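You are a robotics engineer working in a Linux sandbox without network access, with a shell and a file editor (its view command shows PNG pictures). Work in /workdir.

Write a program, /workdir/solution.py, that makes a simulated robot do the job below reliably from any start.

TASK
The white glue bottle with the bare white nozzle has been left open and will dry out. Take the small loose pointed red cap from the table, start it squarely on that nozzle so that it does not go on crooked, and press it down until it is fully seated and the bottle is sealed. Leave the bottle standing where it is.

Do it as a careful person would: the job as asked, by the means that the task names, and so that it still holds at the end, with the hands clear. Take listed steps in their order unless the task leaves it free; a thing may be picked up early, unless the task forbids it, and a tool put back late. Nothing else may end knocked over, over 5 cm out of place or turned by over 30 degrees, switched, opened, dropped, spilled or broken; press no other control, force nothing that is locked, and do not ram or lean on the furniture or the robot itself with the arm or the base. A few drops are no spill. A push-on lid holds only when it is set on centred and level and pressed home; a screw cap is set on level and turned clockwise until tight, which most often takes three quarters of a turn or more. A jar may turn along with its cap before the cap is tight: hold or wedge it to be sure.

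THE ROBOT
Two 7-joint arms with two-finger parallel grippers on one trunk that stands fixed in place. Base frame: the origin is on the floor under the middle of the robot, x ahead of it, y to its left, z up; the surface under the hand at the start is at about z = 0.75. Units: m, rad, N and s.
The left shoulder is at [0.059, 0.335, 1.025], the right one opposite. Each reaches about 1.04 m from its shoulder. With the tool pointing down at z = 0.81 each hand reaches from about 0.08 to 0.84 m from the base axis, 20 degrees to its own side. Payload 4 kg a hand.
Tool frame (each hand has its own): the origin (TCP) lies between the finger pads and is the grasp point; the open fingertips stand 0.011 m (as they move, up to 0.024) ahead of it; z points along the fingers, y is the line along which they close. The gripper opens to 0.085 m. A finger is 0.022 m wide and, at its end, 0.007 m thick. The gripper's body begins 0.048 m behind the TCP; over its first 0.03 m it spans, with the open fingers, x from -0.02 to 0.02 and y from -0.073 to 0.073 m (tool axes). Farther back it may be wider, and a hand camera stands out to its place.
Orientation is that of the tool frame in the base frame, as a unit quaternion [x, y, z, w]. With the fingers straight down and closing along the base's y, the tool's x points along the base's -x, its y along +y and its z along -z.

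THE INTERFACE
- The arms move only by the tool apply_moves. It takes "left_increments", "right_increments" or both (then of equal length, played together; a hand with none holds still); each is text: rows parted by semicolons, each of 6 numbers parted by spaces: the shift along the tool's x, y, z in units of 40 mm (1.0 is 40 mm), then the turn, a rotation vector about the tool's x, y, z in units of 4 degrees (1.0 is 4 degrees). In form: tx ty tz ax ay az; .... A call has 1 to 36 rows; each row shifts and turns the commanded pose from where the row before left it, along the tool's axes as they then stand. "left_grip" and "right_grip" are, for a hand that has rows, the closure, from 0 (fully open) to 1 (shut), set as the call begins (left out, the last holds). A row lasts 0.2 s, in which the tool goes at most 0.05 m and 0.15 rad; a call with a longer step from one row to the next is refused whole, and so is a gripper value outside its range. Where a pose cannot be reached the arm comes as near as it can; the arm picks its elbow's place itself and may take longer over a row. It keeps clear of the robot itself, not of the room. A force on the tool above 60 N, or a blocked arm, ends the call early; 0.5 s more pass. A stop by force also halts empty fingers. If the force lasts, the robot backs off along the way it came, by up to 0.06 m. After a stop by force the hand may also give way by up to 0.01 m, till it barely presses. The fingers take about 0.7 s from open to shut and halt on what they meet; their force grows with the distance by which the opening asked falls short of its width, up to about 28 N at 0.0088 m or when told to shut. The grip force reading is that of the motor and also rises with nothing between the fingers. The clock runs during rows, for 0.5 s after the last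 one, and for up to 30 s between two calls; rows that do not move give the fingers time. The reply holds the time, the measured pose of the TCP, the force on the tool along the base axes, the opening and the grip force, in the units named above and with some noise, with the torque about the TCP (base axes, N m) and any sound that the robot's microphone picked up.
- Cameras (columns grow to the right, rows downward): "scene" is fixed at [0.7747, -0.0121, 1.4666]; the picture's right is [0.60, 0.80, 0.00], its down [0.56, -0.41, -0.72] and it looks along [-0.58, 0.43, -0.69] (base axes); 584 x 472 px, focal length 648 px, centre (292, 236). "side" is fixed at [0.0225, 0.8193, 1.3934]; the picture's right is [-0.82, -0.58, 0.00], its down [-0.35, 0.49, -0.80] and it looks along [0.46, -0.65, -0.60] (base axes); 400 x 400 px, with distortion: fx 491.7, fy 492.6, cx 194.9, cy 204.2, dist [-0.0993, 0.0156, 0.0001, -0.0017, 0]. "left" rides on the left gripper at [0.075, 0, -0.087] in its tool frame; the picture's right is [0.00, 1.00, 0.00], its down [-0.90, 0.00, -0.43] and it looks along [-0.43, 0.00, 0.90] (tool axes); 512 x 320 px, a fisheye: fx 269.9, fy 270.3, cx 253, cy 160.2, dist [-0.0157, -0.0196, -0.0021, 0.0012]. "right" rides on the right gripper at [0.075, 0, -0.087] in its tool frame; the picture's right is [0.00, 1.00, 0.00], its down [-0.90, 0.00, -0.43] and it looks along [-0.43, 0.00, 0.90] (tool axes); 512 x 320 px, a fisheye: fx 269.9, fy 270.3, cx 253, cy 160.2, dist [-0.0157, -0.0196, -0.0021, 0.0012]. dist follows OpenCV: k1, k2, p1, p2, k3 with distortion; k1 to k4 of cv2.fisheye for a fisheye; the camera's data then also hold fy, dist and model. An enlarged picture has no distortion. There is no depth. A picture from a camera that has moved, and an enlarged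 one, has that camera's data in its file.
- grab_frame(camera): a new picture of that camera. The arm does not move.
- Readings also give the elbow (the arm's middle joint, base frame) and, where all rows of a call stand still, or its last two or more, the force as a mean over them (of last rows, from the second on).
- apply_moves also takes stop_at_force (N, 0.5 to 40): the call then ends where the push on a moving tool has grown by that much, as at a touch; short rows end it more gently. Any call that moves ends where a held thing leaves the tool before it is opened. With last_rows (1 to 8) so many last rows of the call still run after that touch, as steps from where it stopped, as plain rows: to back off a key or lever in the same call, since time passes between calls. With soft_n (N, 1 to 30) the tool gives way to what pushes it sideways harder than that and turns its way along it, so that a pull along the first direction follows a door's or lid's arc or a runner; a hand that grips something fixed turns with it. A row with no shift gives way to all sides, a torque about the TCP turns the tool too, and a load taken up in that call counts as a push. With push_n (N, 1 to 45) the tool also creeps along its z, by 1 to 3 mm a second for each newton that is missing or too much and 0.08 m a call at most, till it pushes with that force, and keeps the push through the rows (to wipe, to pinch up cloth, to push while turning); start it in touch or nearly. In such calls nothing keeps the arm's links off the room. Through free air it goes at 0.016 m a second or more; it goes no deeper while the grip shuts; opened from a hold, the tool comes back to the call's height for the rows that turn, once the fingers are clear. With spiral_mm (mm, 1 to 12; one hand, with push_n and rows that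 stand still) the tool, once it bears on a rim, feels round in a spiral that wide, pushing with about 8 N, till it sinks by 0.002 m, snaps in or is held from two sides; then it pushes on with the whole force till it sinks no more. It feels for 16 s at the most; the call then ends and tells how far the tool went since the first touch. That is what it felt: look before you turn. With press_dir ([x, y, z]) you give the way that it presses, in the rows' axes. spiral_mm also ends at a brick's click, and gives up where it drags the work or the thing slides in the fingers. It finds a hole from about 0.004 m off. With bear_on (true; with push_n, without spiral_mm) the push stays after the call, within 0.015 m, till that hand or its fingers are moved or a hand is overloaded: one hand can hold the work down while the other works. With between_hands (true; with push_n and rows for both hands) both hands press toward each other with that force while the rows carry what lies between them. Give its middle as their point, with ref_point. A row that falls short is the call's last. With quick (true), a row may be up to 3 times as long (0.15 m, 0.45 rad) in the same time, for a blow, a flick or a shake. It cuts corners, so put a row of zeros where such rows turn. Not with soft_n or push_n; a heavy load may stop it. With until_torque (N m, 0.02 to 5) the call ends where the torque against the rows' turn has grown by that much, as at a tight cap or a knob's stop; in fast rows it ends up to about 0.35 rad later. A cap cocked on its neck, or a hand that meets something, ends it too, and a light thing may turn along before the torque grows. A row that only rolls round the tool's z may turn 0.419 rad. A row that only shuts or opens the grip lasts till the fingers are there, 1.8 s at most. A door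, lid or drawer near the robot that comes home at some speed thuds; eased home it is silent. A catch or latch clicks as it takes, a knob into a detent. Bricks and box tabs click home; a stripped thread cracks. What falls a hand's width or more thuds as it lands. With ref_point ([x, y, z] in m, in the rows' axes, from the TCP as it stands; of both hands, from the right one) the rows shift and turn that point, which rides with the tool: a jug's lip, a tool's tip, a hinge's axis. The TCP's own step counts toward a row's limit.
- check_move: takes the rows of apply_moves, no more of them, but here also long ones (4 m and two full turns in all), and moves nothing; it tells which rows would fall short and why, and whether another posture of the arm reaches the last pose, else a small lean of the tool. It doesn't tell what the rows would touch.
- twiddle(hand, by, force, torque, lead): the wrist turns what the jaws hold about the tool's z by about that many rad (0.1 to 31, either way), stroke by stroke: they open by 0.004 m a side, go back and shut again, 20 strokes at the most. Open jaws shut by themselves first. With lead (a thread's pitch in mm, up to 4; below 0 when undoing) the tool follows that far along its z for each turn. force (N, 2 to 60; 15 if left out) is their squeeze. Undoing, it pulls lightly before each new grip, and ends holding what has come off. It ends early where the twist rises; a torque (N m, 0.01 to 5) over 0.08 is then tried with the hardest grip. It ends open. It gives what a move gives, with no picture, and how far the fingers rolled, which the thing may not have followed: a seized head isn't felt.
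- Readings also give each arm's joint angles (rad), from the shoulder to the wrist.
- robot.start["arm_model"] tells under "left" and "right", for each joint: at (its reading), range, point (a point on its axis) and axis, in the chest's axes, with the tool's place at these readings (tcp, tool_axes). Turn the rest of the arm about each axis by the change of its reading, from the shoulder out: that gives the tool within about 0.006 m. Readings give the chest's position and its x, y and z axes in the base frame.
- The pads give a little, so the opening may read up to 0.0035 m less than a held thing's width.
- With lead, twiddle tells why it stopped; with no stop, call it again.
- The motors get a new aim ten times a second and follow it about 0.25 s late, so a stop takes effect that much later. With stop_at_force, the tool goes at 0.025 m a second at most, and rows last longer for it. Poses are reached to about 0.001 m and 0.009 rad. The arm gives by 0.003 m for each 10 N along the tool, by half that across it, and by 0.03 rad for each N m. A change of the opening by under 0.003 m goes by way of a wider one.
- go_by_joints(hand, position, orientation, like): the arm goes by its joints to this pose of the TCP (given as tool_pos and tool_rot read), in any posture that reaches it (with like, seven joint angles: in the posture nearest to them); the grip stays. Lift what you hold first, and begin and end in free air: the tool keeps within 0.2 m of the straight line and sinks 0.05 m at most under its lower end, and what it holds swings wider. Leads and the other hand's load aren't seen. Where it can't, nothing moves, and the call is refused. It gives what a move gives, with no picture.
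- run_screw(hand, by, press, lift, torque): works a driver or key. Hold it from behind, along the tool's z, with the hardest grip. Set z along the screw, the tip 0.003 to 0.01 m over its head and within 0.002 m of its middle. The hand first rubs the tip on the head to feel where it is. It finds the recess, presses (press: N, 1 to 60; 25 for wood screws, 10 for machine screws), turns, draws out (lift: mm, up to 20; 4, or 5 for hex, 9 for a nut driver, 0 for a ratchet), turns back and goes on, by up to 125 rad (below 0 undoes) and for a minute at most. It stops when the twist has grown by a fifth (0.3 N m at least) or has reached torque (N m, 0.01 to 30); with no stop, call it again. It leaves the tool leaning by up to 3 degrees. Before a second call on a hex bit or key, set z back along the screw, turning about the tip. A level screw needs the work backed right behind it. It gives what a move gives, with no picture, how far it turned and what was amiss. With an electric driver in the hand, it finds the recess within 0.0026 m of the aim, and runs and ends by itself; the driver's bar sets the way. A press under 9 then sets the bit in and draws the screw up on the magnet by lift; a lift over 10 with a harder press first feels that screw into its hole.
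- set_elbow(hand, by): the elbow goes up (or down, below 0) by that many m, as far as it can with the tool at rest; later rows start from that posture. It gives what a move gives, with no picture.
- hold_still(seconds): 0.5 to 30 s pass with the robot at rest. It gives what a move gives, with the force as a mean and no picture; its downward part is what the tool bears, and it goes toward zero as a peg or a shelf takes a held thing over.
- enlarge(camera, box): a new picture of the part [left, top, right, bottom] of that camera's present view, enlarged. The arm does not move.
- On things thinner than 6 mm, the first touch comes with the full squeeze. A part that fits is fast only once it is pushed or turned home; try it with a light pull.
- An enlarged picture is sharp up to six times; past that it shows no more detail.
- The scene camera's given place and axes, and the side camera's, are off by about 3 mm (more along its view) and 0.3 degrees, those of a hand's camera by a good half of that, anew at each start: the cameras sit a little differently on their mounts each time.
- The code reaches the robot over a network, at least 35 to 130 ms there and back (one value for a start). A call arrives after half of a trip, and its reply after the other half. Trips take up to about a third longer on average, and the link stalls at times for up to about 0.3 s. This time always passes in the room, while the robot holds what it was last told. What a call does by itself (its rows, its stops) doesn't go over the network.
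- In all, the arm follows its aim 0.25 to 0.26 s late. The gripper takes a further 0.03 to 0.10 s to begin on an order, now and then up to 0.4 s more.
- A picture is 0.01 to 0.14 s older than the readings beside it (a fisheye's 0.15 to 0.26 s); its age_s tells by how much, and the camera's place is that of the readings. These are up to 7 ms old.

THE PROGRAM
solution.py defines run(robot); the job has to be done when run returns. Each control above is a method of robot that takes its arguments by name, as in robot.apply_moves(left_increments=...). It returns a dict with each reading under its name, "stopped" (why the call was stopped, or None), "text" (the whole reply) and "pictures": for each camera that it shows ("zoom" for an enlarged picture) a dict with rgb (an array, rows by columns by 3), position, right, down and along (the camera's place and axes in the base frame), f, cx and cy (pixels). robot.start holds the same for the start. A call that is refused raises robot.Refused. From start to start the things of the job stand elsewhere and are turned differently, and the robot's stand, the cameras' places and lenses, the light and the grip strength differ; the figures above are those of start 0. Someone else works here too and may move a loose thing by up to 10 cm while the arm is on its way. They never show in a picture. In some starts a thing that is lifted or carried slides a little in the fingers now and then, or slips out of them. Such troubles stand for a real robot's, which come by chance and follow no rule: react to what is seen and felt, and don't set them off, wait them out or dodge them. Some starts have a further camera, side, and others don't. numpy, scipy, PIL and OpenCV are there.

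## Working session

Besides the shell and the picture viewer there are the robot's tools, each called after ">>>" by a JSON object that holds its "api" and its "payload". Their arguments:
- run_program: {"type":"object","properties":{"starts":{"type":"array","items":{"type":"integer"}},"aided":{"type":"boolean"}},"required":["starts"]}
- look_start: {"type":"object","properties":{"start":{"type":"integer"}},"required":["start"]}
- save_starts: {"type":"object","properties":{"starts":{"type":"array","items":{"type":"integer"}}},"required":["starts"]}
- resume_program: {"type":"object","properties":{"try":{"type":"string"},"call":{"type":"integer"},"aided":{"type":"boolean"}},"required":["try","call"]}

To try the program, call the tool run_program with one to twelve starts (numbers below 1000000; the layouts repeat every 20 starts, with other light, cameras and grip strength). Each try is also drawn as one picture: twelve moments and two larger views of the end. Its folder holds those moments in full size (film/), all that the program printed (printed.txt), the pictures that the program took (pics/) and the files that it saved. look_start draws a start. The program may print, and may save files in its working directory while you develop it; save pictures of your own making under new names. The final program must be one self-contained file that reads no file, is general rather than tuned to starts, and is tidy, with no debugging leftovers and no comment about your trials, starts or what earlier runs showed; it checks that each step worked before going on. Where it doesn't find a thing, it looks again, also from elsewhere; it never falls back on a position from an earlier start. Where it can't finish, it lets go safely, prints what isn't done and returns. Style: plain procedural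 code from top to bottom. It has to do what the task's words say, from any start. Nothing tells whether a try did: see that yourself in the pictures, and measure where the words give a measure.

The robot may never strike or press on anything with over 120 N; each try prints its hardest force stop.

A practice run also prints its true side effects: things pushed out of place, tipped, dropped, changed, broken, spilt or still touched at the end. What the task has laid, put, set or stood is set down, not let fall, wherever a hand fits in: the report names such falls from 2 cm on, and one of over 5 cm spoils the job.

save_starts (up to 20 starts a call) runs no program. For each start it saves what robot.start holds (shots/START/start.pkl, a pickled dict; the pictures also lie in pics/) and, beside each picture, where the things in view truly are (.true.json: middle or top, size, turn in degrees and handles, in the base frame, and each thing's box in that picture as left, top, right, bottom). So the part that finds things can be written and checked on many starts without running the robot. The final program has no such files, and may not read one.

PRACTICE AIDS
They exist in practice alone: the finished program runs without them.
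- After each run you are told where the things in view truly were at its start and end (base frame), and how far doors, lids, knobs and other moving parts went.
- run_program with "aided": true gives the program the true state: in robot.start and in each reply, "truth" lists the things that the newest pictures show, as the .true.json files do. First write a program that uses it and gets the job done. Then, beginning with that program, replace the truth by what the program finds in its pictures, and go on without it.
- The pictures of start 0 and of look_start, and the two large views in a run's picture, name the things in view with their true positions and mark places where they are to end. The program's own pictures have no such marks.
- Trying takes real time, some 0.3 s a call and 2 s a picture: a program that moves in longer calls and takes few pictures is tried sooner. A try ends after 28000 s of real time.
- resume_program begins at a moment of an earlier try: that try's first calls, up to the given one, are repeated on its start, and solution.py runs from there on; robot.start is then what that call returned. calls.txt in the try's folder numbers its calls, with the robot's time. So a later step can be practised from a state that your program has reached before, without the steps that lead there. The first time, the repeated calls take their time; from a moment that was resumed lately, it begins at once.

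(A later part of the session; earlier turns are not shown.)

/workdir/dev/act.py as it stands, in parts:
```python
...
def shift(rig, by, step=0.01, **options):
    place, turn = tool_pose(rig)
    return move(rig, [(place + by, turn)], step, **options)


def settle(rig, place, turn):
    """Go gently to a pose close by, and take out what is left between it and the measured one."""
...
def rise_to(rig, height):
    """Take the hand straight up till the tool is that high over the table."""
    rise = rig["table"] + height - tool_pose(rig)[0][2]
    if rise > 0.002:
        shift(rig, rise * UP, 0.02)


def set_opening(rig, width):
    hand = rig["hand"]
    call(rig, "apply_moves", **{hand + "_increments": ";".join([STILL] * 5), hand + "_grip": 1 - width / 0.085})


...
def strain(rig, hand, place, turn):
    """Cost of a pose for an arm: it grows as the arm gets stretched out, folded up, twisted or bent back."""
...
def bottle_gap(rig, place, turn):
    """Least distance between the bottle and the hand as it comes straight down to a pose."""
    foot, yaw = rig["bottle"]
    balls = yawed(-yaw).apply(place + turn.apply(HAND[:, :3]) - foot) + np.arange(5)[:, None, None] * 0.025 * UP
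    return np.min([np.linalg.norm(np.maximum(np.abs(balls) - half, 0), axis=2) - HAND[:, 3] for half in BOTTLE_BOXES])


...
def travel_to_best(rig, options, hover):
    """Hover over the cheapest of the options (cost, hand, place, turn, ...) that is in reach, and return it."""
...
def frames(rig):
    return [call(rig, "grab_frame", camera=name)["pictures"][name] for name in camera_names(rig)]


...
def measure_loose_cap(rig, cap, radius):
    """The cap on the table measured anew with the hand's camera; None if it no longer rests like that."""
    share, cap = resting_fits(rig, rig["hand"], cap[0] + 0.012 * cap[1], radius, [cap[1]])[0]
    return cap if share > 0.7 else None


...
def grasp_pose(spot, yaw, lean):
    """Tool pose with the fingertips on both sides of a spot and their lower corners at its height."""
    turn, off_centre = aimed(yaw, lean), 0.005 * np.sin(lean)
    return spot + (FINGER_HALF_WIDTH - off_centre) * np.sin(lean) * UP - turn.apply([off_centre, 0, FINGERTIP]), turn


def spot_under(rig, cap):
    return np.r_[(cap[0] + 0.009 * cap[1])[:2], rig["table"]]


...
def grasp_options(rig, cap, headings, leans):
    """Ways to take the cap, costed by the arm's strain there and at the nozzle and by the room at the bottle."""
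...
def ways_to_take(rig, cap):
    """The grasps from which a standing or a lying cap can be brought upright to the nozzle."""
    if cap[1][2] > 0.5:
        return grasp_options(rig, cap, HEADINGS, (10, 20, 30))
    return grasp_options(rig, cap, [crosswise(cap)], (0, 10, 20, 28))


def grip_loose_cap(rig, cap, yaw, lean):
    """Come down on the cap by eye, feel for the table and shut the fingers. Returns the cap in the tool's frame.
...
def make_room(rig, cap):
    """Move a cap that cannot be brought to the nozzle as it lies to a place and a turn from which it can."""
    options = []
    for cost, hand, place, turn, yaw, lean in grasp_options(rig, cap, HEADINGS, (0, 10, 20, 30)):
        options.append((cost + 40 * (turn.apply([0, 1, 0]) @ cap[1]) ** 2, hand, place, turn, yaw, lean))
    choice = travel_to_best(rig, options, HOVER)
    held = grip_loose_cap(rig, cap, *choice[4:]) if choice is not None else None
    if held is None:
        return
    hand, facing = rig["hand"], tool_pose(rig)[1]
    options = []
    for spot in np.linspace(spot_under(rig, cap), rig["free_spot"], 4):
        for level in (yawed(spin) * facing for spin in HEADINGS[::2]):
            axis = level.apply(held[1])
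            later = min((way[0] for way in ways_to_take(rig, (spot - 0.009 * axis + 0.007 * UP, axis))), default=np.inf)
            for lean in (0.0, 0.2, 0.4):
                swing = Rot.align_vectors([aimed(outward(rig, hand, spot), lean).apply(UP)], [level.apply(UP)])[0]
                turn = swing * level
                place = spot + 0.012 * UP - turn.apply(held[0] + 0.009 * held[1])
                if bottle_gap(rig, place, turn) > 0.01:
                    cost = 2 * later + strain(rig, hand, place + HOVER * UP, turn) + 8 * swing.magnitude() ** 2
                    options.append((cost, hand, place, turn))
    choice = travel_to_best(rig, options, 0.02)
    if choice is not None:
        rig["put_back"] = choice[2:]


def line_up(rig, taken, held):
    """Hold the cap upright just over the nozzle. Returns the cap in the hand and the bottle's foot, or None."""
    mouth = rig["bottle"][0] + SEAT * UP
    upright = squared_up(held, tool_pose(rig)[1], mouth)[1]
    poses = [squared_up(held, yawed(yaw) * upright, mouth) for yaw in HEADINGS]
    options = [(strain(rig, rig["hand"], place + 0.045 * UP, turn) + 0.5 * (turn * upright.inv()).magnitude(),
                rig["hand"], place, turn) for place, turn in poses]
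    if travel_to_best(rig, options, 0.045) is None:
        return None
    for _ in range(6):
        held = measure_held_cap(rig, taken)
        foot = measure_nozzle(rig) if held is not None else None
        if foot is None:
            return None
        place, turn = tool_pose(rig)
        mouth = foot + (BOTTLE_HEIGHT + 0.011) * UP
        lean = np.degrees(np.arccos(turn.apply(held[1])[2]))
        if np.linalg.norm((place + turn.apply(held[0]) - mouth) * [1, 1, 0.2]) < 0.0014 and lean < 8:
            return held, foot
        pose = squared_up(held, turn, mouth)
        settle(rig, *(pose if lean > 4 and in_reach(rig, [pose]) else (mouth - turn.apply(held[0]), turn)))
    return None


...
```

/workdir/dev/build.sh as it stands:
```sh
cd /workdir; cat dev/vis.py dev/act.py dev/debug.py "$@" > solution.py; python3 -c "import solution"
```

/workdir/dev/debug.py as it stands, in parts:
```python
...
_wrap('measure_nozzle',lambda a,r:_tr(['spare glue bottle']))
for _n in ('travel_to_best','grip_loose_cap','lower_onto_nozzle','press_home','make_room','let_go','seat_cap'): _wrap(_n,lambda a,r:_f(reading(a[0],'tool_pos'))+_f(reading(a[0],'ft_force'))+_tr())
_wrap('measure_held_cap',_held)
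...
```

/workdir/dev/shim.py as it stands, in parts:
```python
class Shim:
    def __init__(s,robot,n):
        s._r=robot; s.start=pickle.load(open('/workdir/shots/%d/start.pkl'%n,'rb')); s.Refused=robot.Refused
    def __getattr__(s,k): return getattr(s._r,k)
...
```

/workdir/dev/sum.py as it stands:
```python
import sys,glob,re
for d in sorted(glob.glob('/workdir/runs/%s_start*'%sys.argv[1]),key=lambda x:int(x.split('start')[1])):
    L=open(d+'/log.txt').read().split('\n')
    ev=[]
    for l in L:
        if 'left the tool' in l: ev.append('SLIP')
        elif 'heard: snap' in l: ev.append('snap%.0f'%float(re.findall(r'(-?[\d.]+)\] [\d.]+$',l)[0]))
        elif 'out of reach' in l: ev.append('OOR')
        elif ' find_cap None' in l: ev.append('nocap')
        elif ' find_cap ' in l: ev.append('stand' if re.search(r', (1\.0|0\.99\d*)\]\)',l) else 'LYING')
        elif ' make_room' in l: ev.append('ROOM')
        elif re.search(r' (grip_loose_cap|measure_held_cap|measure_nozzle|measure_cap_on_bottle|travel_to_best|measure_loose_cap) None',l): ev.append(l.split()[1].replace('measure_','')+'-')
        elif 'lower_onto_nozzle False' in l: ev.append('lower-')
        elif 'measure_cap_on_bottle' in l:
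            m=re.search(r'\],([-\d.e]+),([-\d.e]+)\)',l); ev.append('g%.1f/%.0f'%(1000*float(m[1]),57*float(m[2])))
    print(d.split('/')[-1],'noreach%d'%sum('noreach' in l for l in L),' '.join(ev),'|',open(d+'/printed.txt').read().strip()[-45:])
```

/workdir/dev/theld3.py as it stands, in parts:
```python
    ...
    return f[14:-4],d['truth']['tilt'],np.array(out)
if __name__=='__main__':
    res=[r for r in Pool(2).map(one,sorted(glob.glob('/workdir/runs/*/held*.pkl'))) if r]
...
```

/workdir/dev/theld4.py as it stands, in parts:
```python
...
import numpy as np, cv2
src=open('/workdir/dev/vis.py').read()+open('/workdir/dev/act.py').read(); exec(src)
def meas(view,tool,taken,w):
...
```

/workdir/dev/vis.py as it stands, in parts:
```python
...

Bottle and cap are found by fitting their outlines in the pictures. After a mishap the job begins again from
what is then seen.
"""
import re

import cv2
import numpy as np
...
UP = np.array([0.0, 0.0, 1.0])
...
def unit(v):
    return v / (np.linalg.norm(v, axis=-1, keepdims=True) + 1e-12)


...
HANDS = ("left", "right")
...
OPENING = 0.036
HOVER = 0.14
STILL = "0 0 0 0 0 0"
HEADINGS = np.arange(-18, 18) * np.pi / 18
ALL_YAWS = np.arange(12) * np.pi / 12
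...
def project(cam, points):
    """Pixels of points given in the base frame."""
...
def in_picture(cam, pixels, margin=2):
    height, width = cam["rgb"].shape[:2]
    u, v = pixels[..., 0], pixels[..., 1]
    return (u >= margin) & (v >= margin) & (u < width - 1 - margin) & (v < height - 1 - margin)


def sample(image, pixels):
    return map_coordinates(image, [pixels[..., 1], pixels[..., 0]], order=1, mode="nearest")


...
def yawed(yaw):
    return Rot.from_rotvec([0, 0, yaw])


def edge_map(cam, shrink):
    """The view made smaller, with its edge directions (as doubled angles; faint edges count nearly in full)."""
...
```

>>> {"api": "run_program", "payload": {"starts": [100,101,102,103,104,105,106,107,108,109]}}

```text
start 100: the program ran to its end; ended at 89 s after 62 calls; force stops 0; side effects: none; picture: runs/020_start100/film.png
truly, at the start (base frame, m): spare glue bottle middle [0.443, 0.293, 0.814], turned 27.0 degrees; spare glue cap middle [0.39, 0.55, 0.763], turned 90.0 degrees; clear key middle [0.561, 0.369, 0.803], slid to -0.0 (shut 0.0, open 0.006); count key middle [0.561, 0.346, 0.804], slid to -0.0 (shut 0.0, open 0.006); paste cap middle [0.572, 0.464, 0.765], turned 112.0 degrees; tally counter middle [0.565, 0.355, 0.773], turned 90.0 degrees; paper paste bottle middle [0.625, 0.486, 0.765], turned 112.0 degrees; tape roll middle [0.66, 0.605, 0.802], turned to -0.0 degrees (shut 0.0, open 360.0); tape dispenser middle [0.643, 0.605, 0.782], turned -178.0 degrees; pen cap middle [0.643, 0.648, 0.757], turned 89.0 degrees; ink pad middle [0.61, 0.035, 0.758], turned 90.0 degrees; rubber stamp middle [0.655, 0.122, 0.789], turned 152.0 degrees
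truly, at the end (base frame, m): spare glue bottle middle [0.443, 0.293, 0.814], turned 27.0 degrees; spare glue cap middle [0.443, 0.293, 0.872], turned 50.0 degrees; count key middle [0.561, 0.346, 0.804], slid to -0.0 (shut 0.0, open 0.006); clear key middle [0.561, 0.369, 0.803], slid to -0.0 (shut 0.0, open 0.006); tally counter middle [0.565, 0.355, 0.773], turned 90.0 degrees; batch card middle [0.588, 0.195, 0.75], turned -118.0 degrees; paste cap middle [0.572, 0.464, 0.765], turned 112.0 degrees; rubber stamp middle [0.655, 0.122, 0.789], turned 152.0 degrees; paper paste bottle middle [0.625, 0.486, 0.765], turned 112.0 degrees; ink pad middle [0.61, 0.035, 0.758], turned 90.0 degrees; tape roll middle [0.66, 0.605, 0.802], turned to -0.0 degrees (shut 0.0, open 360.0); tape dispenser middle [0.643, 0.605, 0.782], turned -178.0 degrees
truly, parts that move: clear key slides from 0 (shut) to 6 (open) mm: -0 at the start, -0 to -0 on the way, -0 at the end; count key slides from 0 (shut) to 6 (open) mm: -0 at the start, -0 to -0 on the way, -0 at the end; tape roll turns from 0 (shut) to 360 (open) degrees: -0 at the start, -0 to -0 on the way, -0 at the end
The cap is seated and the bottle is sealed.

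start 101: the program ran to its end; ended at 149 s after 212 calls; force stops 0; side effects: spare glue/cap tipped; picture: runs/020_start101/film.png
truly, at the start (base frame, m): spare glue bottle middle [0.585, -0.121, 0.814], turned 117.0 degrees; batch card middle [0.624, -0.278, 0.75], turned -163.0 degrees; rubber stamp middle [0.62, -0.377, 0.789], turned 107.0 degrees; count key middle [0.712, -0.152, 0.804], slid to -0.0 (shut 0.0, open 0.006); ink pad middle [0.527, -0.407, 0.758], turned 45.0 degrees; clear key middle [0.728, -0.136, 0.803], slid to -0.0 (shut 0.0, open 0.006); tally counter middle [0.721, -0.148, 0.773], turned 45.0 degrees; spare glue cap middle [0.735, 0.113, 0.763], turned 45.0 degrees
truly, at the end (base frame, m): spare glue bottle middle [0.585, -0.121, 0.814], turned 117.0 degrees; count key middle [0.712, -0.152, 0.804], slid to -0.0 (shut 0.0, open 0.006); spare glue cap middle [0.61, -0.106, 0.756], turned 25.0 degrees; clear key middle [0.728, -0.136, 0.803], slid to -0.0 (shut 0.0, open 0.006); tally counter middle [0.721, -0.148, 0.773], turned 45.0 degrees; batch card middle [0.624, -0.278, 0.75], turned -163.0 degrees; paste cap middle [0.803, -0.076, 0.765], turned 67.0 degrees; rubber stamp middle [0.62, -0.377, 0.789], turned 107.0 degrees; paper paste bottle middle [0.856, -0.098, 0.765], turned 67.0 degrees; ink pad middle [0.527, -0.407, 0.758], turned 45.0 degrees
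truly, parts that move: count key slides from 0 (shut) to 6 (open) mm: -0 at the start, -0 to -0 on the way, -0 at the end; clear key slides from 0 (shut) to 6 (open) mm: -0 at the start, -0 to -0 on the way, -0 at the end; tape roll turns from 0 (shut) to 360 (open) degrees: -0 at the start, -0 to -0 on the way, -0 at the end
Not done: the cap is not on the nozzle.

start 102: the program ran to its end; ended at 94 s after 63 calls; force stops 0; side effects: none; picture: runs/020_start102/film.png
truly, at the start (base frame, m): spare glue bottle middle [0.44, 0.232, 0.814], turned 85.0 degrees; spare glue cap middle [0.39, 0.55, 0.763], turned 90.0 degrees; tape roll middle [0.66, 0.605, 0.802], turned to -0.0 degrees (shut 0.0, open 360.0); tape dispenser middle [0.643, 0.605, 0.782], turned -178.0 degrees; pen cap middle [0.643, 0.648, 0.757], turned 89.0 degrees; paste cap middle [0.572, 0.464, 0.765], turned 112.0 degrees; ink pad middle [0.61, 0.035, 0.758], turned 90.0 degrees; paper paste bottle middle [0.625, 0.486, 0.765], turned 112.0 degrees; batch card middle [0.588, 0.195, 0.75], turned -118.0 degrees; clear key middle [0.561, 0.369, 0.803], slid to -0.0 (shut 0.0, open 0.006); clear plastic bag middle [0.675, 0.768, 0.772]; rubber stamp middle [0.655, 0.122, 0.789], turned 152.0 degrees; ballpoint pen middle [0.697, 0.653, 0.755], turned 89.0 degrees; green plastic bag middle [0.657, 0.776, 0.75]; banded pouch stack middle [0.698, 0.754, 0.774], turned 90.0 degrees; count key middle [0.561, 0.346, 0.804], slid to -0.0 (shut 0.0, open 0.006)
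truly, at the end (base frame, m): spare glue bottle middle [0.44, 0.232, 0.814], turned 85.0 degrees; spare glue cap middle [0.44, 0.232, 0.872], turned 54.0 degrees; count key middle [0.561, 0.346, 0.804], slid to -0.0 (shut 0.0, open 0.006); clear key middle [0.561, 0.369, 0.803], slid to -0.0 (shut 0.0, open 0.006); tally counter middle [0.565, 0.355, 0.773], turned 90.0 degrees; batch card middle [0.588, 0.195, 0.75], turned -118.0 degrees; rubber stamp middle [0.655, 0.122, 0.789], turned 152.0 degrees; paste cap middle [0.572, 0.464, 0.765], turned 112.0 degrees; ink pad middle [0.61, 0.035, 0.758], turned 90.0 degrees; paper paste bottle middle [0.625, 0.486, 0.765], turned 112.0 degrees
truly, parts that move: tape roll turns from 0 (shut) to 360 (open) degrees: -0 at the start, -0 to -0 on the way, -0 at the end; clear key slides from 0 (shut) to 6 (open) mm: -0 at the start, -0 to -0 on the way, -0 at the end; count key slides from 0 (shut) to 6 (open) mm: -0 at the start, -0 to -0 on the way, -0 at the end
The cap is seated and the bottle is sealed.

start 103: the program ran to its end; ended at 134 s after 100 calls; force stops 0; side effects: none; picture: runs/020_start103/film.png
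truly, at the start (base frame, m): spare glue bottle middle [0.663, -0.016, 0.814], turned 117.0 degrees; count key middle [0.712, -0.223, 0.804], slid to -0.0 (shut 0.0, open 0.006); clear key middle [0.728, -0.207, 0.803], slid to -0.0 (shut 0.0, open 0.006); batch card middle [0.624, -0.349, 0.75], turned -163.0 degrees; tally counter middle [0.721, -0.219, 0.773], turned 45.0 degrees; rubber stamp middle [0.62, -0.448, 0.789], turned 107.0 degrees
truly, at the end (base frame, m): spare glue bottle middle [0.663, -0.016, 0.814], turned 117.0 degrees; spare glue cap middle [0.663, -0.016, 0.872], turned 68.0 degrees; clear key middle [0.728, -0.207, 0.803], slid to -0.0 (shut 0.0, open 0.006); count key middle [0.712, -0.223, 0.804], slid to -0.0 (shut 0.0, open 0.006); paste cap middle [0.803, -0.147, 0.765], turned 67.0 degrees; tally counter middle [0.721, -0.219, 0.773], turned 45.0 degrees; paper paste bottle middle [0.856, -0.169, 0.765], turned 67.0 degrees; tape roll middle [0.966, -0.11, 0.802], turned to -0.0 degrees (shut 0.0, open 360.0); tape dispenser middle [0.953, -0.098, 0.782], turned 137.0 degrees; pen cap middle [0.984, -0.067, 0.757], turned 44.0 degrees; ink pad middle [0.527, -0.478, 0.758], turned 45.0 degrees; batch card middle [0.624, -0.349, 0.75], turned -163.0 degrees; rubber stamp middle [0.62, -0.448, 0.789], turned 107.0 degrees
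truly, parts that move: count key slides from 0 (shut) to 6 (open) mm: -0 at the start, -0 to -0 on the way, -0 at the end; clear key slides from 0 (shut) to 6 (open) mm: -0 at the start, -0 to -0 on the way, -0 at the end; tape roll turns from 0 (shut) to 360 (open) degrees: -0 at the start, -0 to -0 on the way, -0 at the end
The cap is seated and the bottle is sealed.

start 104: the program ran to its end; ended at 115 s after 70 calls; force stops 0; side effects: none; picture: runs/020_start104/film.png
truly, at the start (base frame, m): spare glue bottle middle [0.545, -0.221, 0.814], turned 37.0 degrees; count key middle [0.712, -0.223, 0.804], slid to -0.0 (shut 0.0, open 0.006); batch card middle [0.624, -0.349, 0.75], turned -163.0 degrees; rubber stamp middle [0.62, -0.448, 0.789], turned 107.0 degrees; clear key middle [0.728, -0.207, 0.803], slid to -0.0 (shut 0.0, open 0.006); ink pad middle [0.527, -0.478, 0.758], turned 45.0 degrees; tally counter middle [0.721, -0.219, 0.773], turned 45.0 degrees; spare glue cap middle [0.735, 0.042, 0.763], turned 45.0 degrees
truly, at the end (base frame, m): spare glue bottle middle [0.544, -0.221, 0.814], turned 37.0 degrees; spare glue cap middle [0.544, -0.221, 0.872], turned 27.0 degrees; count key middle [0.712, -0.223, 0.804], slid to -0.0 (shut 0.0, open 0.006); clear key middle [0.728, -0.207, 0.803], slid to -0.0 (shut 0.0, open 0.006); tally counter middle [0.721, -0.219, 0.773], turned 45.0 degrees; batch card middle [0.624, -0.349, 0.75], turned -163.0 degrees; rubber stamp middle [0.62, -0.448, 0.789], turned 107.0 degrees; paste cap middle [0.803, -0.147, 0.765], turned 67.0 degrees; ink pad middle [0.527, -0.478, 0.758], turned 45.0 degrees; paper paste bottle middle [0.856, -0.169, 0.765], turned 67.0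 degrees
truly, parts that move: count key slides from 0 (shut) to 6 (open) mm: -0 at the start, -0 to -0 on the way, -0 at the end; clear key slides from 0 (shut) to 6 (open) mm: -0 at the start, -0 to -0 on the way, -0 at the end; tape roll turns from 0 (shut) to 360 (open) degrees: -0 at the start, -0 to -0 on the way, -0 at the end
The cap is seated and the bottle is sealed.

start 105: the program ran to its end; ended at 103 s after 65 calls; force stops 0; side effects: none; picture: runs/020_start105/film.png
truly, at the start (base frame, m): spare glue bottle middle [0.675, -0.019, 0.814], turned 24.0 degrees; count key middle [0.712, -0.223, 0.804], slid to -0.0 (shut 0.0, open 0.006); clear key middle [0.728, -0.206, 0.803], slid to -0.0 (shut 0.0, open 0.006); tally counter middle [0.721, -0.219, 0.773], turned 45.0 degrees; batch card middle [0.624, -0.349, 0.75], turned -163.0 degrees
truly, at the end (base frame, m): spare glue bottle middle [0.675, -0.019, 0.814], turned 24.0 degrees; spare glue cap middle [0.675, -0.019, 0.872], turned 90.0 degrees; clear key middle [0.728, -0.206, 0.803], slid to -0.0 (shut 0.0, open 0.006); count key middle [0.712, -0.223, 0.804], slid to -0.0 (shut 0.0, open 0.006); paste cap middle [0.803, -0.147, 0.765], turned 67.0 degrees; tally counter middle [0.721, -0.219, 0.773], turned 45.0 degrees; paper paste bottle middle [0.856, -0.169, 0.765], turned 67.0 degrees; tape roll middle [0.966, -0.109, 0.802], turned to -0.0 degrees (shut 0.0, open 360.0); tape dispenser middle [0.953, -0.098, 0.782], turned 137.0 degrees; batch card middle [0.624, -0.349, 0.75], turned -163.0 degrees; ink pad middle [0.527, -0.477, 0.758], turned 45.0 degrees; rubber stamp middle [0.62, -0.448, 0.789], turned 107.0 degrees
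truly, parts that move: count key slides from 0 (shut) to 6 (open) mm: -0 at the start, -0 to -0 on the way, -0 at the end; clear key slides from 0 (shut) to 6 (open) mm: -0 at the start, -0 to -0 on the way, -0 at the end; tape roll turns from 0 (shut) to 360 (open) degrees: -0 at the start, -0 to -0 on the way, -0 at the end
The cap is seated and the bottle is sealed.

start 106: the program ran to its end; ended at 103 s after 61 calls; force stops 0; side effects: none; picture: runs/020_start106/film.png
truly, at the start (base frame, m): spare glue bottle middle [0.621, -0.103, 0.814], turned 121.0 degrees; batch card middle [0.624, -0.349, 0.75], turned -163.0 degrees; rubber stamp middle [0.62, -0.448, 0.789], turned 107.0 degrees; count key middle [0.712, -0.223, 0.804], slid to -0.0 (shut 0.0, open 0.006); ink pad middle [0.527, -0.478, 0.758], turned 45.0 degrees; clear key middle [0.728, -0.207, 0.803], slid to -0.0 (shut 0.0, open 0.006); tally counter middle [0.721, -0.219, 0.773], turned 45.0 degrees
truly, at the end (base frame, m): spare glue bottle middle [0.621, -0.103, 0.814], turned 121.0 degrees; spare glue cap middle [0.621, -0.103, 0.872], turned 35.0 degrees; count key middle [0.712, -0.223, 0.804], slid to -0.0 (shut 0.0, open 0.006); clear key middle [0.728, -0.207, 0.803], slid to -0.0 (shut 0.0, open 0.006); tally counter middle [0.721, -0.219, 0.773], turned 45.0 degrees; paste cap middle [0.803, -0.147, 0.765], turned 67.0 degrees; batch card middle [0.624, -0.349, 0.75], turned -163.0 degrees; paper paste bottle middle [0.856, -0.169, 0.765], turned 67.0 degrees; tape roll middle [0.966, -0.11, 0.802], turned to -0.0 degrees (shut 0.0, open 360.0); tape dispenser middle [0.953, -0.098, 0.782], turned 137.0 degrees; rubber stamp middle [0.62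, -0.448, 0.789], turned 107.0 degrees; pen cap middle [0.984, -0.067, 0.757], turned 44.0 degrees
truly, parts that move: count key slides from 0 (shut) to 6 (open) mm: -0 at the start, -0 to -0 on the way, -0 at the end; clear key slides from 0 (shut) to 6 (open) mm: -0 at the start, -0 to -0 on the way, -0 at the end; tape roll turns from 0 (shut) to 360 (open) degrees: -0 at the start, -0 to -0 on the way, -0 at the end
The cap is seated and the bottle is sealed.

start 107: the program ran to its end; ended at 103 s after 62 calls; force stops 0; side effects: none; picture: runs/020_start107/film.png
truly, at the start (base frame, m): spare glue bottle middle [0.496, -0.214, 0.814], turned -148.0 degrees; spare glue cap middle [0.7, 0.007, 0.763], turned 45.0 degrees; count key middle [0.677, -0.258, 0.804], slid to -0.0 (shut 0.0, open 0.006); clear key middle [0.693, -0.242, 0.803], slid to -0.0 (shut 0.0, open 0.006); batch card middle [0.589, -0.384, 0.75], turned -163.0 degrees; rubber stamp middle [0.585, -0.483, 0.789], turned 107.0 degrees; tally counter middle [0.686, -0.255, 0.773], turned 45.0 degrees; ink pad middle [0.492, -0.513, 0.758], turned 45.0 degrees; paste cap middle [0.768, -0.182, 0.765], turned 67.0 degrees
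truly, at the end (base frame, m): spare glue bottle middle [0.496, -0.214, 0.814], turned -148.0 degrees; spare glue cap middle [0.496, -0.214, 0.872], turned 45.0 degrees; count key middle [0.677, -0.258, 0.804], slid to -0.0 (shut 0.0, open 0.006); clear key middle [0.693, -0.242, 0.803], slid to -0.0 (shut 0.0, open 0.006); tally counter middle [0.686, -0.255, 0.773], turned 45.0 degrees; batch card middle [0.589, -0.384, 0.75], turned -163.0 degrees; rubber stamp middle [0.585, -0.483, 0.789], turned 107.0 degrees; paste cap middle [0.768, -0.182, 0.765], turned 67.0 degrees; ink pad middle [0.492, -0.513, 0.758], turned 45.0 degrees; paper paste bottle middle [0.821, -0.205, 0.765], turned 67.0 degrees
truly, parts that move: count key slides from 0 (shut) to 6 (open) mm: -0 at the start, -0 to -0 on the way, -0 at the end; clear key slides from 0 (shut) to 6 (open) mm: -0 at the start, -0 to -0 on the way, -0 at the end; tape roll turns from 0 (shut) to 360 (open) degrees: -0 at the start, -0 to -0 on the way, -0 at the end
The cap is seated and the bottle is sealed.

start 108: the program ran to its end; ended at 145 s after 98 calls; force stops 0; side effects: none; picture: runs/020_start108/film.png
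truly, at the start (base frame, m): spare glue bottle middle [0.575, -0.189, 0.814], turned 43.0 degrees; count key middle [0.712, -0.223, 0.804], slid to -0.0 (shut 0.0, open 0.006); batch card middle [0.624, -0.349, 0.75], turned -163.0 degrees; clear key middle [0.728, -0.207, 0.803], slid to -0.0 (shut 0.0, open 0.006); rubber stamp middle [0.62, -0.448, 0.789], turned 107.0 degrees; tally counter middle [0.721, -0.219, 0.773], turned 45.0 degrees; ink pad middle [0.527, -0.478, 0.758], turned 45.0 degrees; spare glue cap middle [0.735, 0.042, 0.763], turned 45.0 degrees; paste cap middle [0.803, -0.147, 0.765], turned 67.0 degrees
truly, at the end (base frame, m): spare glue bottle middle [0.575, -0.189, 0.814], turned 42.0 degrees; spare glue cap middle [0.575, -0.189, 0.872], turned 39.0 degrees; count key middle [0.712, -0.223, 0.804], slid to -0.0 (shut 0.0, open 0.006); clear key middle [0.728, -0.207, 0.803], slid to -0.0 (shut 0.0, open 0.006); tally counter middle [0.721, -0.219, 0.773], turned 45.0 degrees; batch card middle [0.624, -0.349, 0.75], turned -163.0 degrees; paste cap middle [0.803, -0.147, 0.765], turned 67.0 degrees; rubber stamp middle [0.62, -0.448, 0.789], turned 107.0 degrees; paper paste bottle middle [0.856, -0.169, 0.765], turned 67.0 degrees; ink pad middle [0.527, -0.478, 0.758], turned 45.0 degrees
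truly, parts that move: count key slides from 0 (shut) to 6 (open) mm: -0 at the start, -0 to -0 on the way, -0 at the end; clear key slides from 0 (shut) to 6 (open) mm: -0 at the start, -0 to -0 on the way, -0 at the end; tape roll turns from 0 (shut) to 360 (open) degrees: -0 at the start, -0 to -0 on the way, -0 at the end
The cap is seated and the bottle is sealed.

start 109: the program ran to its end; ended at 94 s after 60 calls; force stops 0; side effects: none; picture: runs/020_start109/film.png
truly, at the start (base frame, m): spare glue bottle middle [0.499, -0.163, 0.814], turned 36.0 degrees; spare glue cap middle [0.7, 0.078, 0.763], turned 45.0 degrees; rubber stamp middle [0.585, -0.412, 0.789], turned 107.0 degrees; ink pad middle [0.492, -0.442, 0.758], turned 45.0 degrees; batch card middle [0.589, -0.313, 0.75], turned -163.0 degrees; count key middle [0.677, -0.188, 0.804], slid to -0.0 (shut 0.0, open 0.006); clear key middle [0.693, -0.171, 0.803], slid to -0.0 (shut 0.0, open 0.006); paste cap middle [0.768, -0.112, 0.765], turned 67.0 degrees; tally counter middle [0.686, -0.184, 0.773], turned 45.0 degrees
truly, at the end (base frame, m): spare glue bottle middle [0.499, -0.163, 0.814], turned 36.0 degrees; spare glue cap middle [0.499, -0.163, 0.872], turned 35.0 degrees; count key middle [0.677, -0.188, 0.804], slid to -0.0 (shut 0.0, open 0.006); clear key middle [0.693, -0.171, 0.803], slid to -0.0 (shut 0.0, open 0.006); tally counter middle [0.686, -0.184, 0.773], turned 45.0 degrees; batch card middle [0.589, -0.313, 0.75], turned -163.0 degrees; rubber stamp middle [0.585, -0.412, 0.789], turned 107.0 degrees; paste cap middle [0.768, -0.112, 0.765], turned 67.0 degrees; ink pad middle [0.492, -0.442, 0.758], turned 45.0 degrees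; paper paste bottle middle [0.821, -0.134, 0.765], turned 67.0 degrees
truly, parts that move: count key slides from 0 (shut) to 6 (open) mm: -0 at the start, -0 to -0 on the way, -0 at the end; clear key slides from 0 (shut) to 6 (open) mm: -0 at the start, -0 to -0 on the way, -0 at the end; tape roll turns from 0 (shut) to 360 (open) degrees: -0 at the start, -0 to -0 on the way, -0 at the end
The cap is seated and the bottle is sealed.
```

```bash
cd /workdir && python3 dev/sum.py $(ls -td runs/* | head -1 | cut -c6-8)
```

```text
020_start100 noreach0 stand g0.7/1 snap4 g0.2/1 | The cap is seated and the bottle is sealed.
020_start101 noreach0 stand SLIP held_cap- held_cap- stand SLIP held_cap- held_cap- LYING travel_to_best- travel_to_best- ROOM LYING travel_to_best- travel_to_best- ROOM LYING travel_to_best- travel_to_best- ROOM LYING travel_to_best- travel_to_best- ROOM LYING travel_to_best- travel_to_best- ROOM LYING travel_to_best- travel_to_best- ROOM LYING travel_to_best- travel_to_best- ROOM LYING travel_to_best- travel_to_best- ROOM LYING travel_to_best- travel_to_best- ROOM LYING travel_to_best- travel_to_best- ROOM LYING travel_to_best- travel_to_best- ROOM LYING travel_to_best- travel_to_best- ROOM LYING travel_to_best- travel_to_best- ROOM LYING travel_to_best- travel_to_best- ROOM | Not done: the cap is not on the nozzle.
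020_start102 noreach0 stand g1.6/2 snap4 g0.5/1 | The cap is seated and the bottle is sealed.
020_start103 noreach1 stand SLIP held_cap- held_cap- stand g1.6/2 snap14 g0.0/1 | The cap is seated and the bottle is sealed.
020_start104 noreach0 stand g1.3/0 snap1 g-0.1/0 | The cap is seated and the bottle is sealed.
020_start105 noreach1 stand g2.4/0 snap14 g1.2/1 OOR | The cap is seated and the bottle is sealed.
020_start106 noreach0 stand g1.4/1 snap15 g0.6/1 | The cap is seated and the bottle is sealed.
020_start107 noreach0 stand g2.9/1 snap2 g1.3/1 | The cap is seated and the bottle is sealed.
020_start108 noreach0 stand SLIP held_cap- held_cap- stand g1.6/0 snap2 g0.1/0 | The cap is seated and the bottle is sealed.
020_start109 noreach0 stand g0.8/2 snap2 g-0.4/0 | The cap is seated and the bottle is sealed.
```

View /workdir/runs/020_start101/film.png

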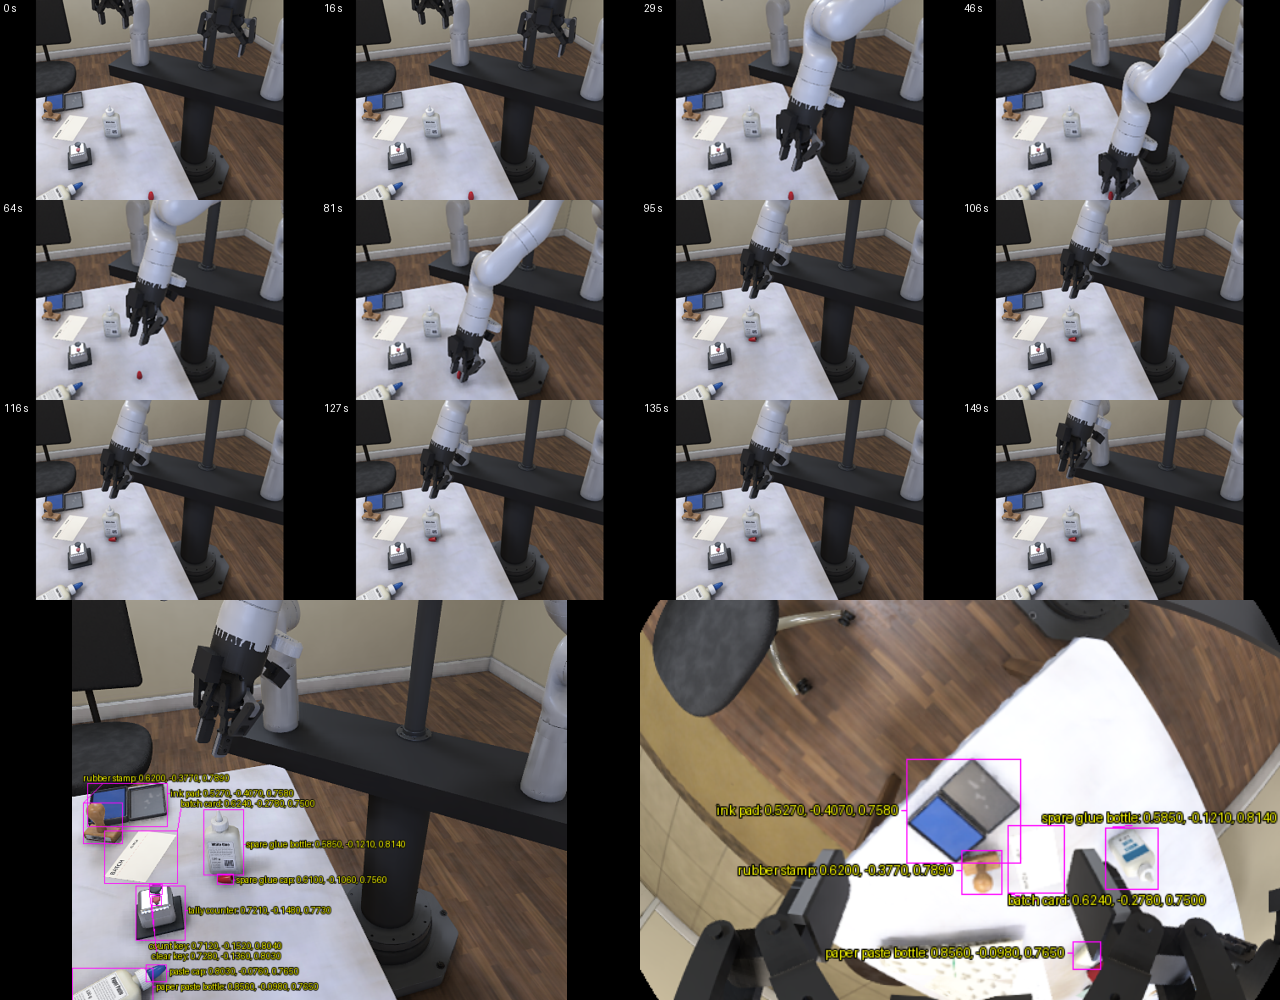

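```bash
cd /workdir && grep -v "^     match\|resting_fits" runs/020_start101/log.txt | cut -c1-230 | head -36; for s in 103 108; do grep -B3 -A6 "left the tool" runs/020_start$s/log.txt | grep -v "^     match\|resting_fits"| cut -c1-230; done;  grep -B3 "out of reach" runs/020_start105/log.txt | cut -c1-250
```

```text
0.0 find_cap ([0.742, 0.1149, 0.75],[-0.0032, -0.0003, 1.0])  
27.1 travel_to_best (0.319,left,[0.7358, 0.1172, 0.7763],R[0.32, -0.12, -0.94],-0.349,0.349)  [0.7354, 0.1176, 0.9159][-0.4, 0.2, 0.5]
29.1 measure_loose_cap ([0.738, 0.111, 0.7482],[-0.0019, 0.0009, 1.0])  
36.8 measure_loose_cap ([0.7382, 0.1108, 0.7491],[-0.0004, 0.0028, 1.0])  
40.5 measure_loose_cap ([0.7383, 0.1111, 0.7496],[-0.0011, 0.0035, 1.0])  
   ! 43.8 ['stopped in row 7 (left hand): the force on the tool changed by as much as was asked; the c'] [0.7322, 0.1135, 0.775] [0.2, 0.0, 0.7] 0.0367
48.0 grip_loose_cap ([0.0032, 0.0, 0.0281],[-0.3429, -0.004, -0.9394])  [0.7321, 0.1135, 0.7771][0.7, -0.2, -0.8]
49.4 measure_held_cap ([0.0031, -0.0008, 0.0277],[-0.2951, 0.011, -0.9554]) #8 sh 65 78 74 65 78 73 c [0.7375, 0.1105, 0.775] t3.3 w 0.0147
   ! 53.4 ['heard: thud', 'stopped in row 15 (left hand): the held thing left the tool; the commanded pose is now the'] [0.6383, -0.0259, 0.9263] [-1.3, -2.1, -0.3] 0.0001
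54.4 travel_to_best (0.152,left,[0.5769, -0.1186, 0.886],R[0.26, -0.14, -0.96])  [0.6404, -0.0226, 0.9265][0.2, -0.3, 0.6]
54.4 measure_held_cap None  
55.5 measure_held_cap None  
57.5 let_go None  [0.6407, -0.0233, 0.9394][-0.4, 0.8, 0.2]
57.5 find_cap ([0.6878, 0.0499, 0.7471],[0.0045, 0.0037, 1.0])  
62.3 travel_to_best (0.311,left,[0.6817, 0.0522, 0.7763],R[0.32, -0.12, -0.94],-0.349,0.349)  [0.6806, 0.0525, 0.9158][0.0, -0.3, -0.2]
63.9 measure_loose_cap ([0.6955, 0.0491, 0.7477],[0.0026, 0.0038, 1.0])  
70.4 measure_loose_cap ([0.6958, 0.0495, 0.7492],[0.0013, 0.0028, 1.0])  
76.4 measure_loose_cap ([0.6953, 0.0493, 0.7495],[0.0005, 0.0037, 1.0])  
   ! 79.9 ['stopped in row 8 (left hand): the force on the tool changed by as much as was asked; the c'] [0.6891, 0.0509, 0.7752] [0.1, 0.7, -0.2] 0.0363
84.0 grip_loose_cap ([0.0032, 0.0004, 0.0285],[-0.3362, 0.011, -0.9417])  [0.6889, 0.0509, 0.7774][-0.7, 0.6, -0.3]
85.4 measure_held_cap ([0.0021, -0.0007, 0.0276],[-0.3594, -0.1354, -0.9233]) #16 sh 90 73 43 88 71 49 c [0.6956, 0.0463, 0.7746] t8.4 w 0.0153
   ! 90.7 ['heard: thud', 'stopped in row 21 (left hand): the held thing left the tool; the commanded pose is now the'] [0.5755, -0.1143, 0.9313] [0.7, -0.5, 0.0] 0.0001
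91.7 travel_to_best (0.0762,left,[0.5751, -0.1149, 0.8848],R[0.3, -0.24, -0.92])  [0.5755, -0.1143, 0.9313][0.0, -0.1, 0.2]
91.7 measure_held_cap None  
92.8 measure_held_cap None  
94.8 let_go None  [0.5754, -0.114, 0.9395][0.2, -0.3, -0.6]
94.8 find_cap ([0.5985, -0.0979, 0.7529],[0.462, -0.8791, -0.1172])  
94.8 travel_to_best None  [0.5754, -0.114, 0.9395][0.2, -0.3, -0.6]
94.8 travel_to_best None  [0.5754, -0.114, 0.9395][0.2, -0.3, -0.6]
94.8 make_room None  [0.5754, -0.114, 0.9395][0.2, -0.3, -0.6]
98.3 let_go None  [0.5754, -0.114, 0.9395][-0.2, 0.5, -0.8]
98.3 find_cap ([0.5985, -0.0978, 0.7529],[0.4648, -0.8776, -0.1169])  
98.3 travel_to_best None  [0.5754, -0.114, 0.9395][-0.2, 0.5, -0.8]
98.3 travel_to_best None  [0.5754, -0.114, 0.9395][-0.2, 0.5, -0.8]
98.3 make_room None  [0.5754, -0.114, 0.9395][-0.2, 0.5, -0.8]
101.8 let_go None  [0.5754, -0.114, 0.9395][0.0, 0.9, 0.3]
   ! 50.1 ['stopped in row 8 (left hand): the force on the tool changed by as much as was asked; the c'] [0.7351, 0.049, 0.7754] [-0.2, -0.5, 1.3] 0.0362
54.3 grip_loose_cap ([0.0053, 0.0001, 0.0285],[-0.4917, -0.0071, -0.8707])  [0.7351, 0.0489, 0.7766][-0.6, 0.0, 1.0]
55.7 measure_held_cap ([0.0045, 0.0024, 0.0271],[-0.44, -0.1115, -0.8911]) #9 sh 79 78 49 80 77 50 c [0.7398, 0.0414, 0.7749] t6.9 w 0.0151
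   ! 58.2 ['stopped in row 7 (left hand): the held thing left the tool; the commanded pose is now the '] [0.7364, 0.0496, 0.9194] [-0.3, 0.1, 1.5] 0.0
59.3 travel_to_best (0.387,left,[0.6615, -0.0124, 0.885],R[0.28, -0.36, -0.89])  [0.7357, 0.0502, 0.9173][-0.1, -0.4, 0.4]
59.3 measure_held_cap None  
60.6 measure_held_cap None  
62.7 let_go None  [0.7356, 0.0511, 0.9401][0.1, 0.0, -0.7]
   ! 47.3 ['stopped in row 8 (left hand): the force on the tool changed by as much as was asked; the c'] [0.7313, 0.0443, 0.7754] [-0.5, 0.3, 0.1] 0.0366
51.7 grip_loose_cap ([0.0022, -0.0004, 0.0271],[-0.3429, 0.003, -0.9394])  [0.7305, 0.0443, 0.7767][0.3, 0.9, 0.0]
53.1 measure_held_cap ([0.0022, -0.0009, 0.0271],[-0.4447, 0.1386, -0.8849]) #8 sh 50 83 85 49 76 87 c [0.7403, 0.043, 0.7733] t10.1 w 0.0145
   ! 56.0 ['stopped in row 9 (left hand): the held thing left the tool; the commanded pose is now the '] [0.7154, 0.0202, 0.9287] [-1.1, -1.7, -0.2] 0.0
57.1 travel_to_best (0.286,left,[0.5583, -0.1782, 0.8837],R[0.42, -0.19, -0.88])  [0.7172, 0.0229, 0.929][-0.4, 0.2, -0.6]
57.1 measure_held_cap None  
58.3 measure_held_cap None  
60.3 let_go None  [0.7155, 0.023, 0.9401][0.6, -1.1, 0.2]
97.2 measure_cap_on_bottle ([0.6749, -0.0199, 0.7502],0.00119,0.0131) #15 sh 90 99 
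97.2 seat_cap True  [0.672, -0.0179, 0.9149][0.0, -0.3, 0.6]
100.6 let_go None  [0.672, -0.0175, 0.94][0.9, 0.5, -0.5]
   ! 102.1 ['left hand out of reach, approached as far as the arm can: row 3 (row 3: joint 7 at its end'] [0.6717, -0.0175, 0.9851] [0.5, -0.7, -0.7] 0.0362
```

```bash
cd /workdir && python3 - <<'E'
p='dev/act.py'; s=open(p).read()
s=s.replace('''    choice = travel_to_best(rig, options, HOVER)
    held = grip_loose_cap(rig, cap, *choice[4:]) if choice is not None else None
    if held is None:
        return
''','''    choice = travel_to_best(rig, [option for option in options if option[0] < 30], HOVER)
    if choice is None:
        sweep_clear(rig, cap)
        return
    held = grip_loose_cap(rig, cap, *choice[4:])
    if held is None:
        return
''')
s=s.replace('''def line_up(''','''def sweep_options(rig, cap, view):
    """Strokes of the shut fingertips that push the cap past the bottle, best onto bare table that is in reach."""
    spot = spot_under(rig, cap)
    options = []
    for heading in HEADINGS:
        way, aside = yawed(heading).apply(np.eye(3)[:2])
        ahead = project(view, spot + np.outer(np.linspace(0.02, SWEEP + 0.02, 8), way))
        cost = 30 * np.mean((1 - sample(view["light"], ahead)) * in_picture(view, ahead))
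        cost += 3 * (1 - way @ unit(rig["free_spot"] - spot))
        for offset, quarters, lean in product((-0.008, 0, 0.008), range(4), np.radians([10, 20, 30])):
            place, turn = grasp_pose(spot + offset * aside - RUN_UP * way, heading + quarters * np.pi / 2, lean)
            stroke = (RUN_UP + SWEEP) * way
            gap = min(bottle_gap(rig, place + part * stroke, turn) for part in np.linspace(0, 1, 5))
            if gap > 0.003:
                for hand in HANDS:
                    effort = sum(strain(rig, hand, place + by, turn) for by in (HOVER * UP, stroke))
                    tight = (max(0.012 - gap, 0) / 0.003) ** 2 + 200 * abs(offset)
                    options.append((cost + effort + tight, hand, place, turn, stroke))
    return options


def sweep_clear(rig, cap):
    """Push a cap that lies too close to the bottle for the fingers out into the open."""
    choice = travel_to_best(rig, sweep_options(rig, cap, edge_map(frames(rig)[0], 1)), HOVER)
    seen = measure_loose_cap(rig, cap, 0.05) if choice is not None else None
    if seen is None or np.linalg.norm(seen[0] - cap[0]) > 0.022:
        return
    place, turn, stroke = choice[2:]
    place = place + spot_under(rig, seen) - spot_under(rig, cap) + 0.004 * UP
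    set_opening(rig, 0)
    if settle(rig, place + HOVER * UP, turn) and settle(rig, place, turn):
        shift(rig, stroke, 0.004, stop_at_force=4)
    rise_to(rig, 0.19)


def line_up(''')
open(p,'w').write(s)
p='dev/vis.py'; s=open(p).read()
s=s.replace("import re\n","import re\nfrom itertools import product\n")
s=s.replace("HOVER = 0.14\n","HOVER = 0.14\nRUN_UP, SWEEP = 0.03, 0.05  # of a push, before and past the cap's middle\n")
open(p,'w').write(s)
p='dev/debug.py'; s=open(p).read()
s=s.replace("'make_room',","'make_room','sweep_clear',")
open(p,'w').write(s)
p='dev/sum.py'; s=open(p).read()
s=s.replace("        elif ' make_room'","        elif ' sweep_clear' in l: ev.append('SWEEP')\n        elif 'heard: pop' in l: ev.append('POP')\n        elif ' make_room'")
open(p,'w').write(s)
E
bash dev/build.sh
cat > dev/tcover.py <<'E'
import sys,glob,pickle,os,time,json; os.chdir('/tmp')
import numpy as np
src=open('/workdir/dev/vis.py').read()+open('/workdir/dev/act.py').read(); exec(src)
from multiprocessing import Pool
def truth(n):
    T={}
    for k in (n,n+20,n+40):
        for f in glob.glob('/workdir/shots/%d/pics/*.true.json'%k):
            j=json.load(open(f)); j=j if isinstance(j,list) else j.get('things',j)
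            for t in j: T[t['name']]=t
    return T
def one(n):
    st=pickle.load(open('/workdir/shots/%d/start.pkl'%n,'rb')); T=truth(n); b=T['spare glue bottle']
    class R: start=st
    yaw=np.radians([v for k,v in b.items() if 'turn' in k or 'yaw' in k][0]); foot=np.r_[b['centre'][:2],.75]
    rig={'robot':R,'now':dict(st),'hand':'left','table':.75,'bottle':(foot,yaw),'free_spot':np.r_[T['spare glue cap']['centre'][:2],.75]}
    view=edge_map(st['pictures']['scene'],1); g=np.random.default_rng(n); out=[]
    for k in range(8):
        while True:
            q=g.uniform(-.07,.07,2); d=np.linalg.norm(np.maximum(np.abs(q)-[.0285,.015],0))
            if .009<d<.04: break
        a=yawed(g.uniform(0,6.28)).apply([.993,0,-.12]); c=foot+yawed(yaw).apply([*q,.0075]); cap=(c-.009*a,a)
        m=lambda o:min([x[0] for x in o],default=np.inf)
        d0=m(ways_to_take(rig,cap)); d1=m([(o[0]+40*(o[3].apply([0,1,0])@a)**2,) for o in grasp_options(rig,cap,HEADINGS,(0,10,20,30))])
        t=time.time(); d2=m(sweep_options(rig,cap,view)) if not d0<np.inf and not d1<30 else 0
        out.append('%2.0f:'%(1000*d)+('D%.0f'%d0 if d0<np.inf else 'R%.0f'%d1 if d1<30 else 'S%.0f/r%.0f'%(d2,d1)))
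    return n,foot[:2],out
if __name__=='__main__':
    for r in Pool(2).imap(one,range(20)): print(r[0],r[1],' '.join(r[2]),flush=True)
E
OMP_NUM_THREADS=1 timeout 550 python3 dev/tcover.py
```

```text
0 [0.443 0.293] 17:S8/r43 29:R13 31:D11 13:S9/rinf 28:D6 35:R14 24:D12 34:R3
1 [ 0.585 -0.121] 17:S2/r36 17:S3/r34 23:R21 21:R13 40:D6 33:R18 39:R19 10:R6
2 [0.44  0.232] 14:D10 29:D4 34:R13 17:R27 35:D6 31:R10 34:R14 36:D9
3 [ 0.663 -0.016] 37:R16 26:R6 14:S10/r47 40:D3 23:R8 30:R22 13:R11 17:S2/r31
4 [ 0.545 -0.221] 34:D18 30:R15 34:D10 14:R24 36:R15 36:D13 33:D10 32:R13
5 [ 0.675 -0.019] 31:R28 20:Sinf/rinf 17:R25 34:R6 16:R13 34:D7 27:D12 27:R13
6 [ 0.621 -0.103] 40:R12 10:R9 30:R4 36:R11 38:D14 21:D10 22:S7/r51 26:R29
7 [ 0.496 -0.214] 26:D8 31:R23 16:D7 13:R29 34:R11 30:D10 20:S0/r34 19:S8/r35
8 [ 0.575 -0.189] 25:R4 21:R23 32:D8 19:S7/r52 15:S8/r42 16:S4/r32 24:S7/r47 36:R15
9 [ 0.499 -0.163] 28:R14 18:R14 38:D8 16:S8/r37 19:R12 33:R13 26:R19 10:D12
10 [0.599 0.131] 38:D5 25:R28 19:D9 32:R20 29:R21 37:R4 10:S6/rinf 33:D8
11 [ 0.489 -0.1  ] 24:S4/r32 36:R22 16:R21 13:S6/r47 29:R25 23:R11 34:R12 15:R15
12 [0.357 0.363] 33:R15 13:R10 33:R11 37:D11 37:R23 28:D3 29:D12 31:R27
13 [ 0.66  -0.109] 24:R5 34:R9 29:Sinf/r58 29:R26 39:R4 20:R18 39:D7 35:R24
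14 [ 0.614 -0.144] 18:S2/r31 22:D5 17:R26 19:S6/r45 18:R26 23:R20 40:D3 26:R12
15 [0.486 0.356] 29:R11 35:D10 35:R22 26:R9 26:R11 20:R18 11:D17 25:D11
16 [ 0.569 -0.06 ] 29:R16 32:D5 23:R16 19:R14 38:R13 36:R20  9:R15 10:S17/r43
17 [0.331 0.292] 38:D11 25:R24 18:R16 16:S5/r43 36:R6 11:S6/r36 16:S9/r36 38:S7/r32
18 [ 0.518 -0.074] 15:S12/r56 27:R7 10:S9/r44 37:D7 38:R14 25:D5 24:D8 13:S13/r62
19 [0.506 0.282] 16:R17 11:S7/rinf 31:R11 15:S7/r39 10:R29 35:D6 39:R15 16:R15
```

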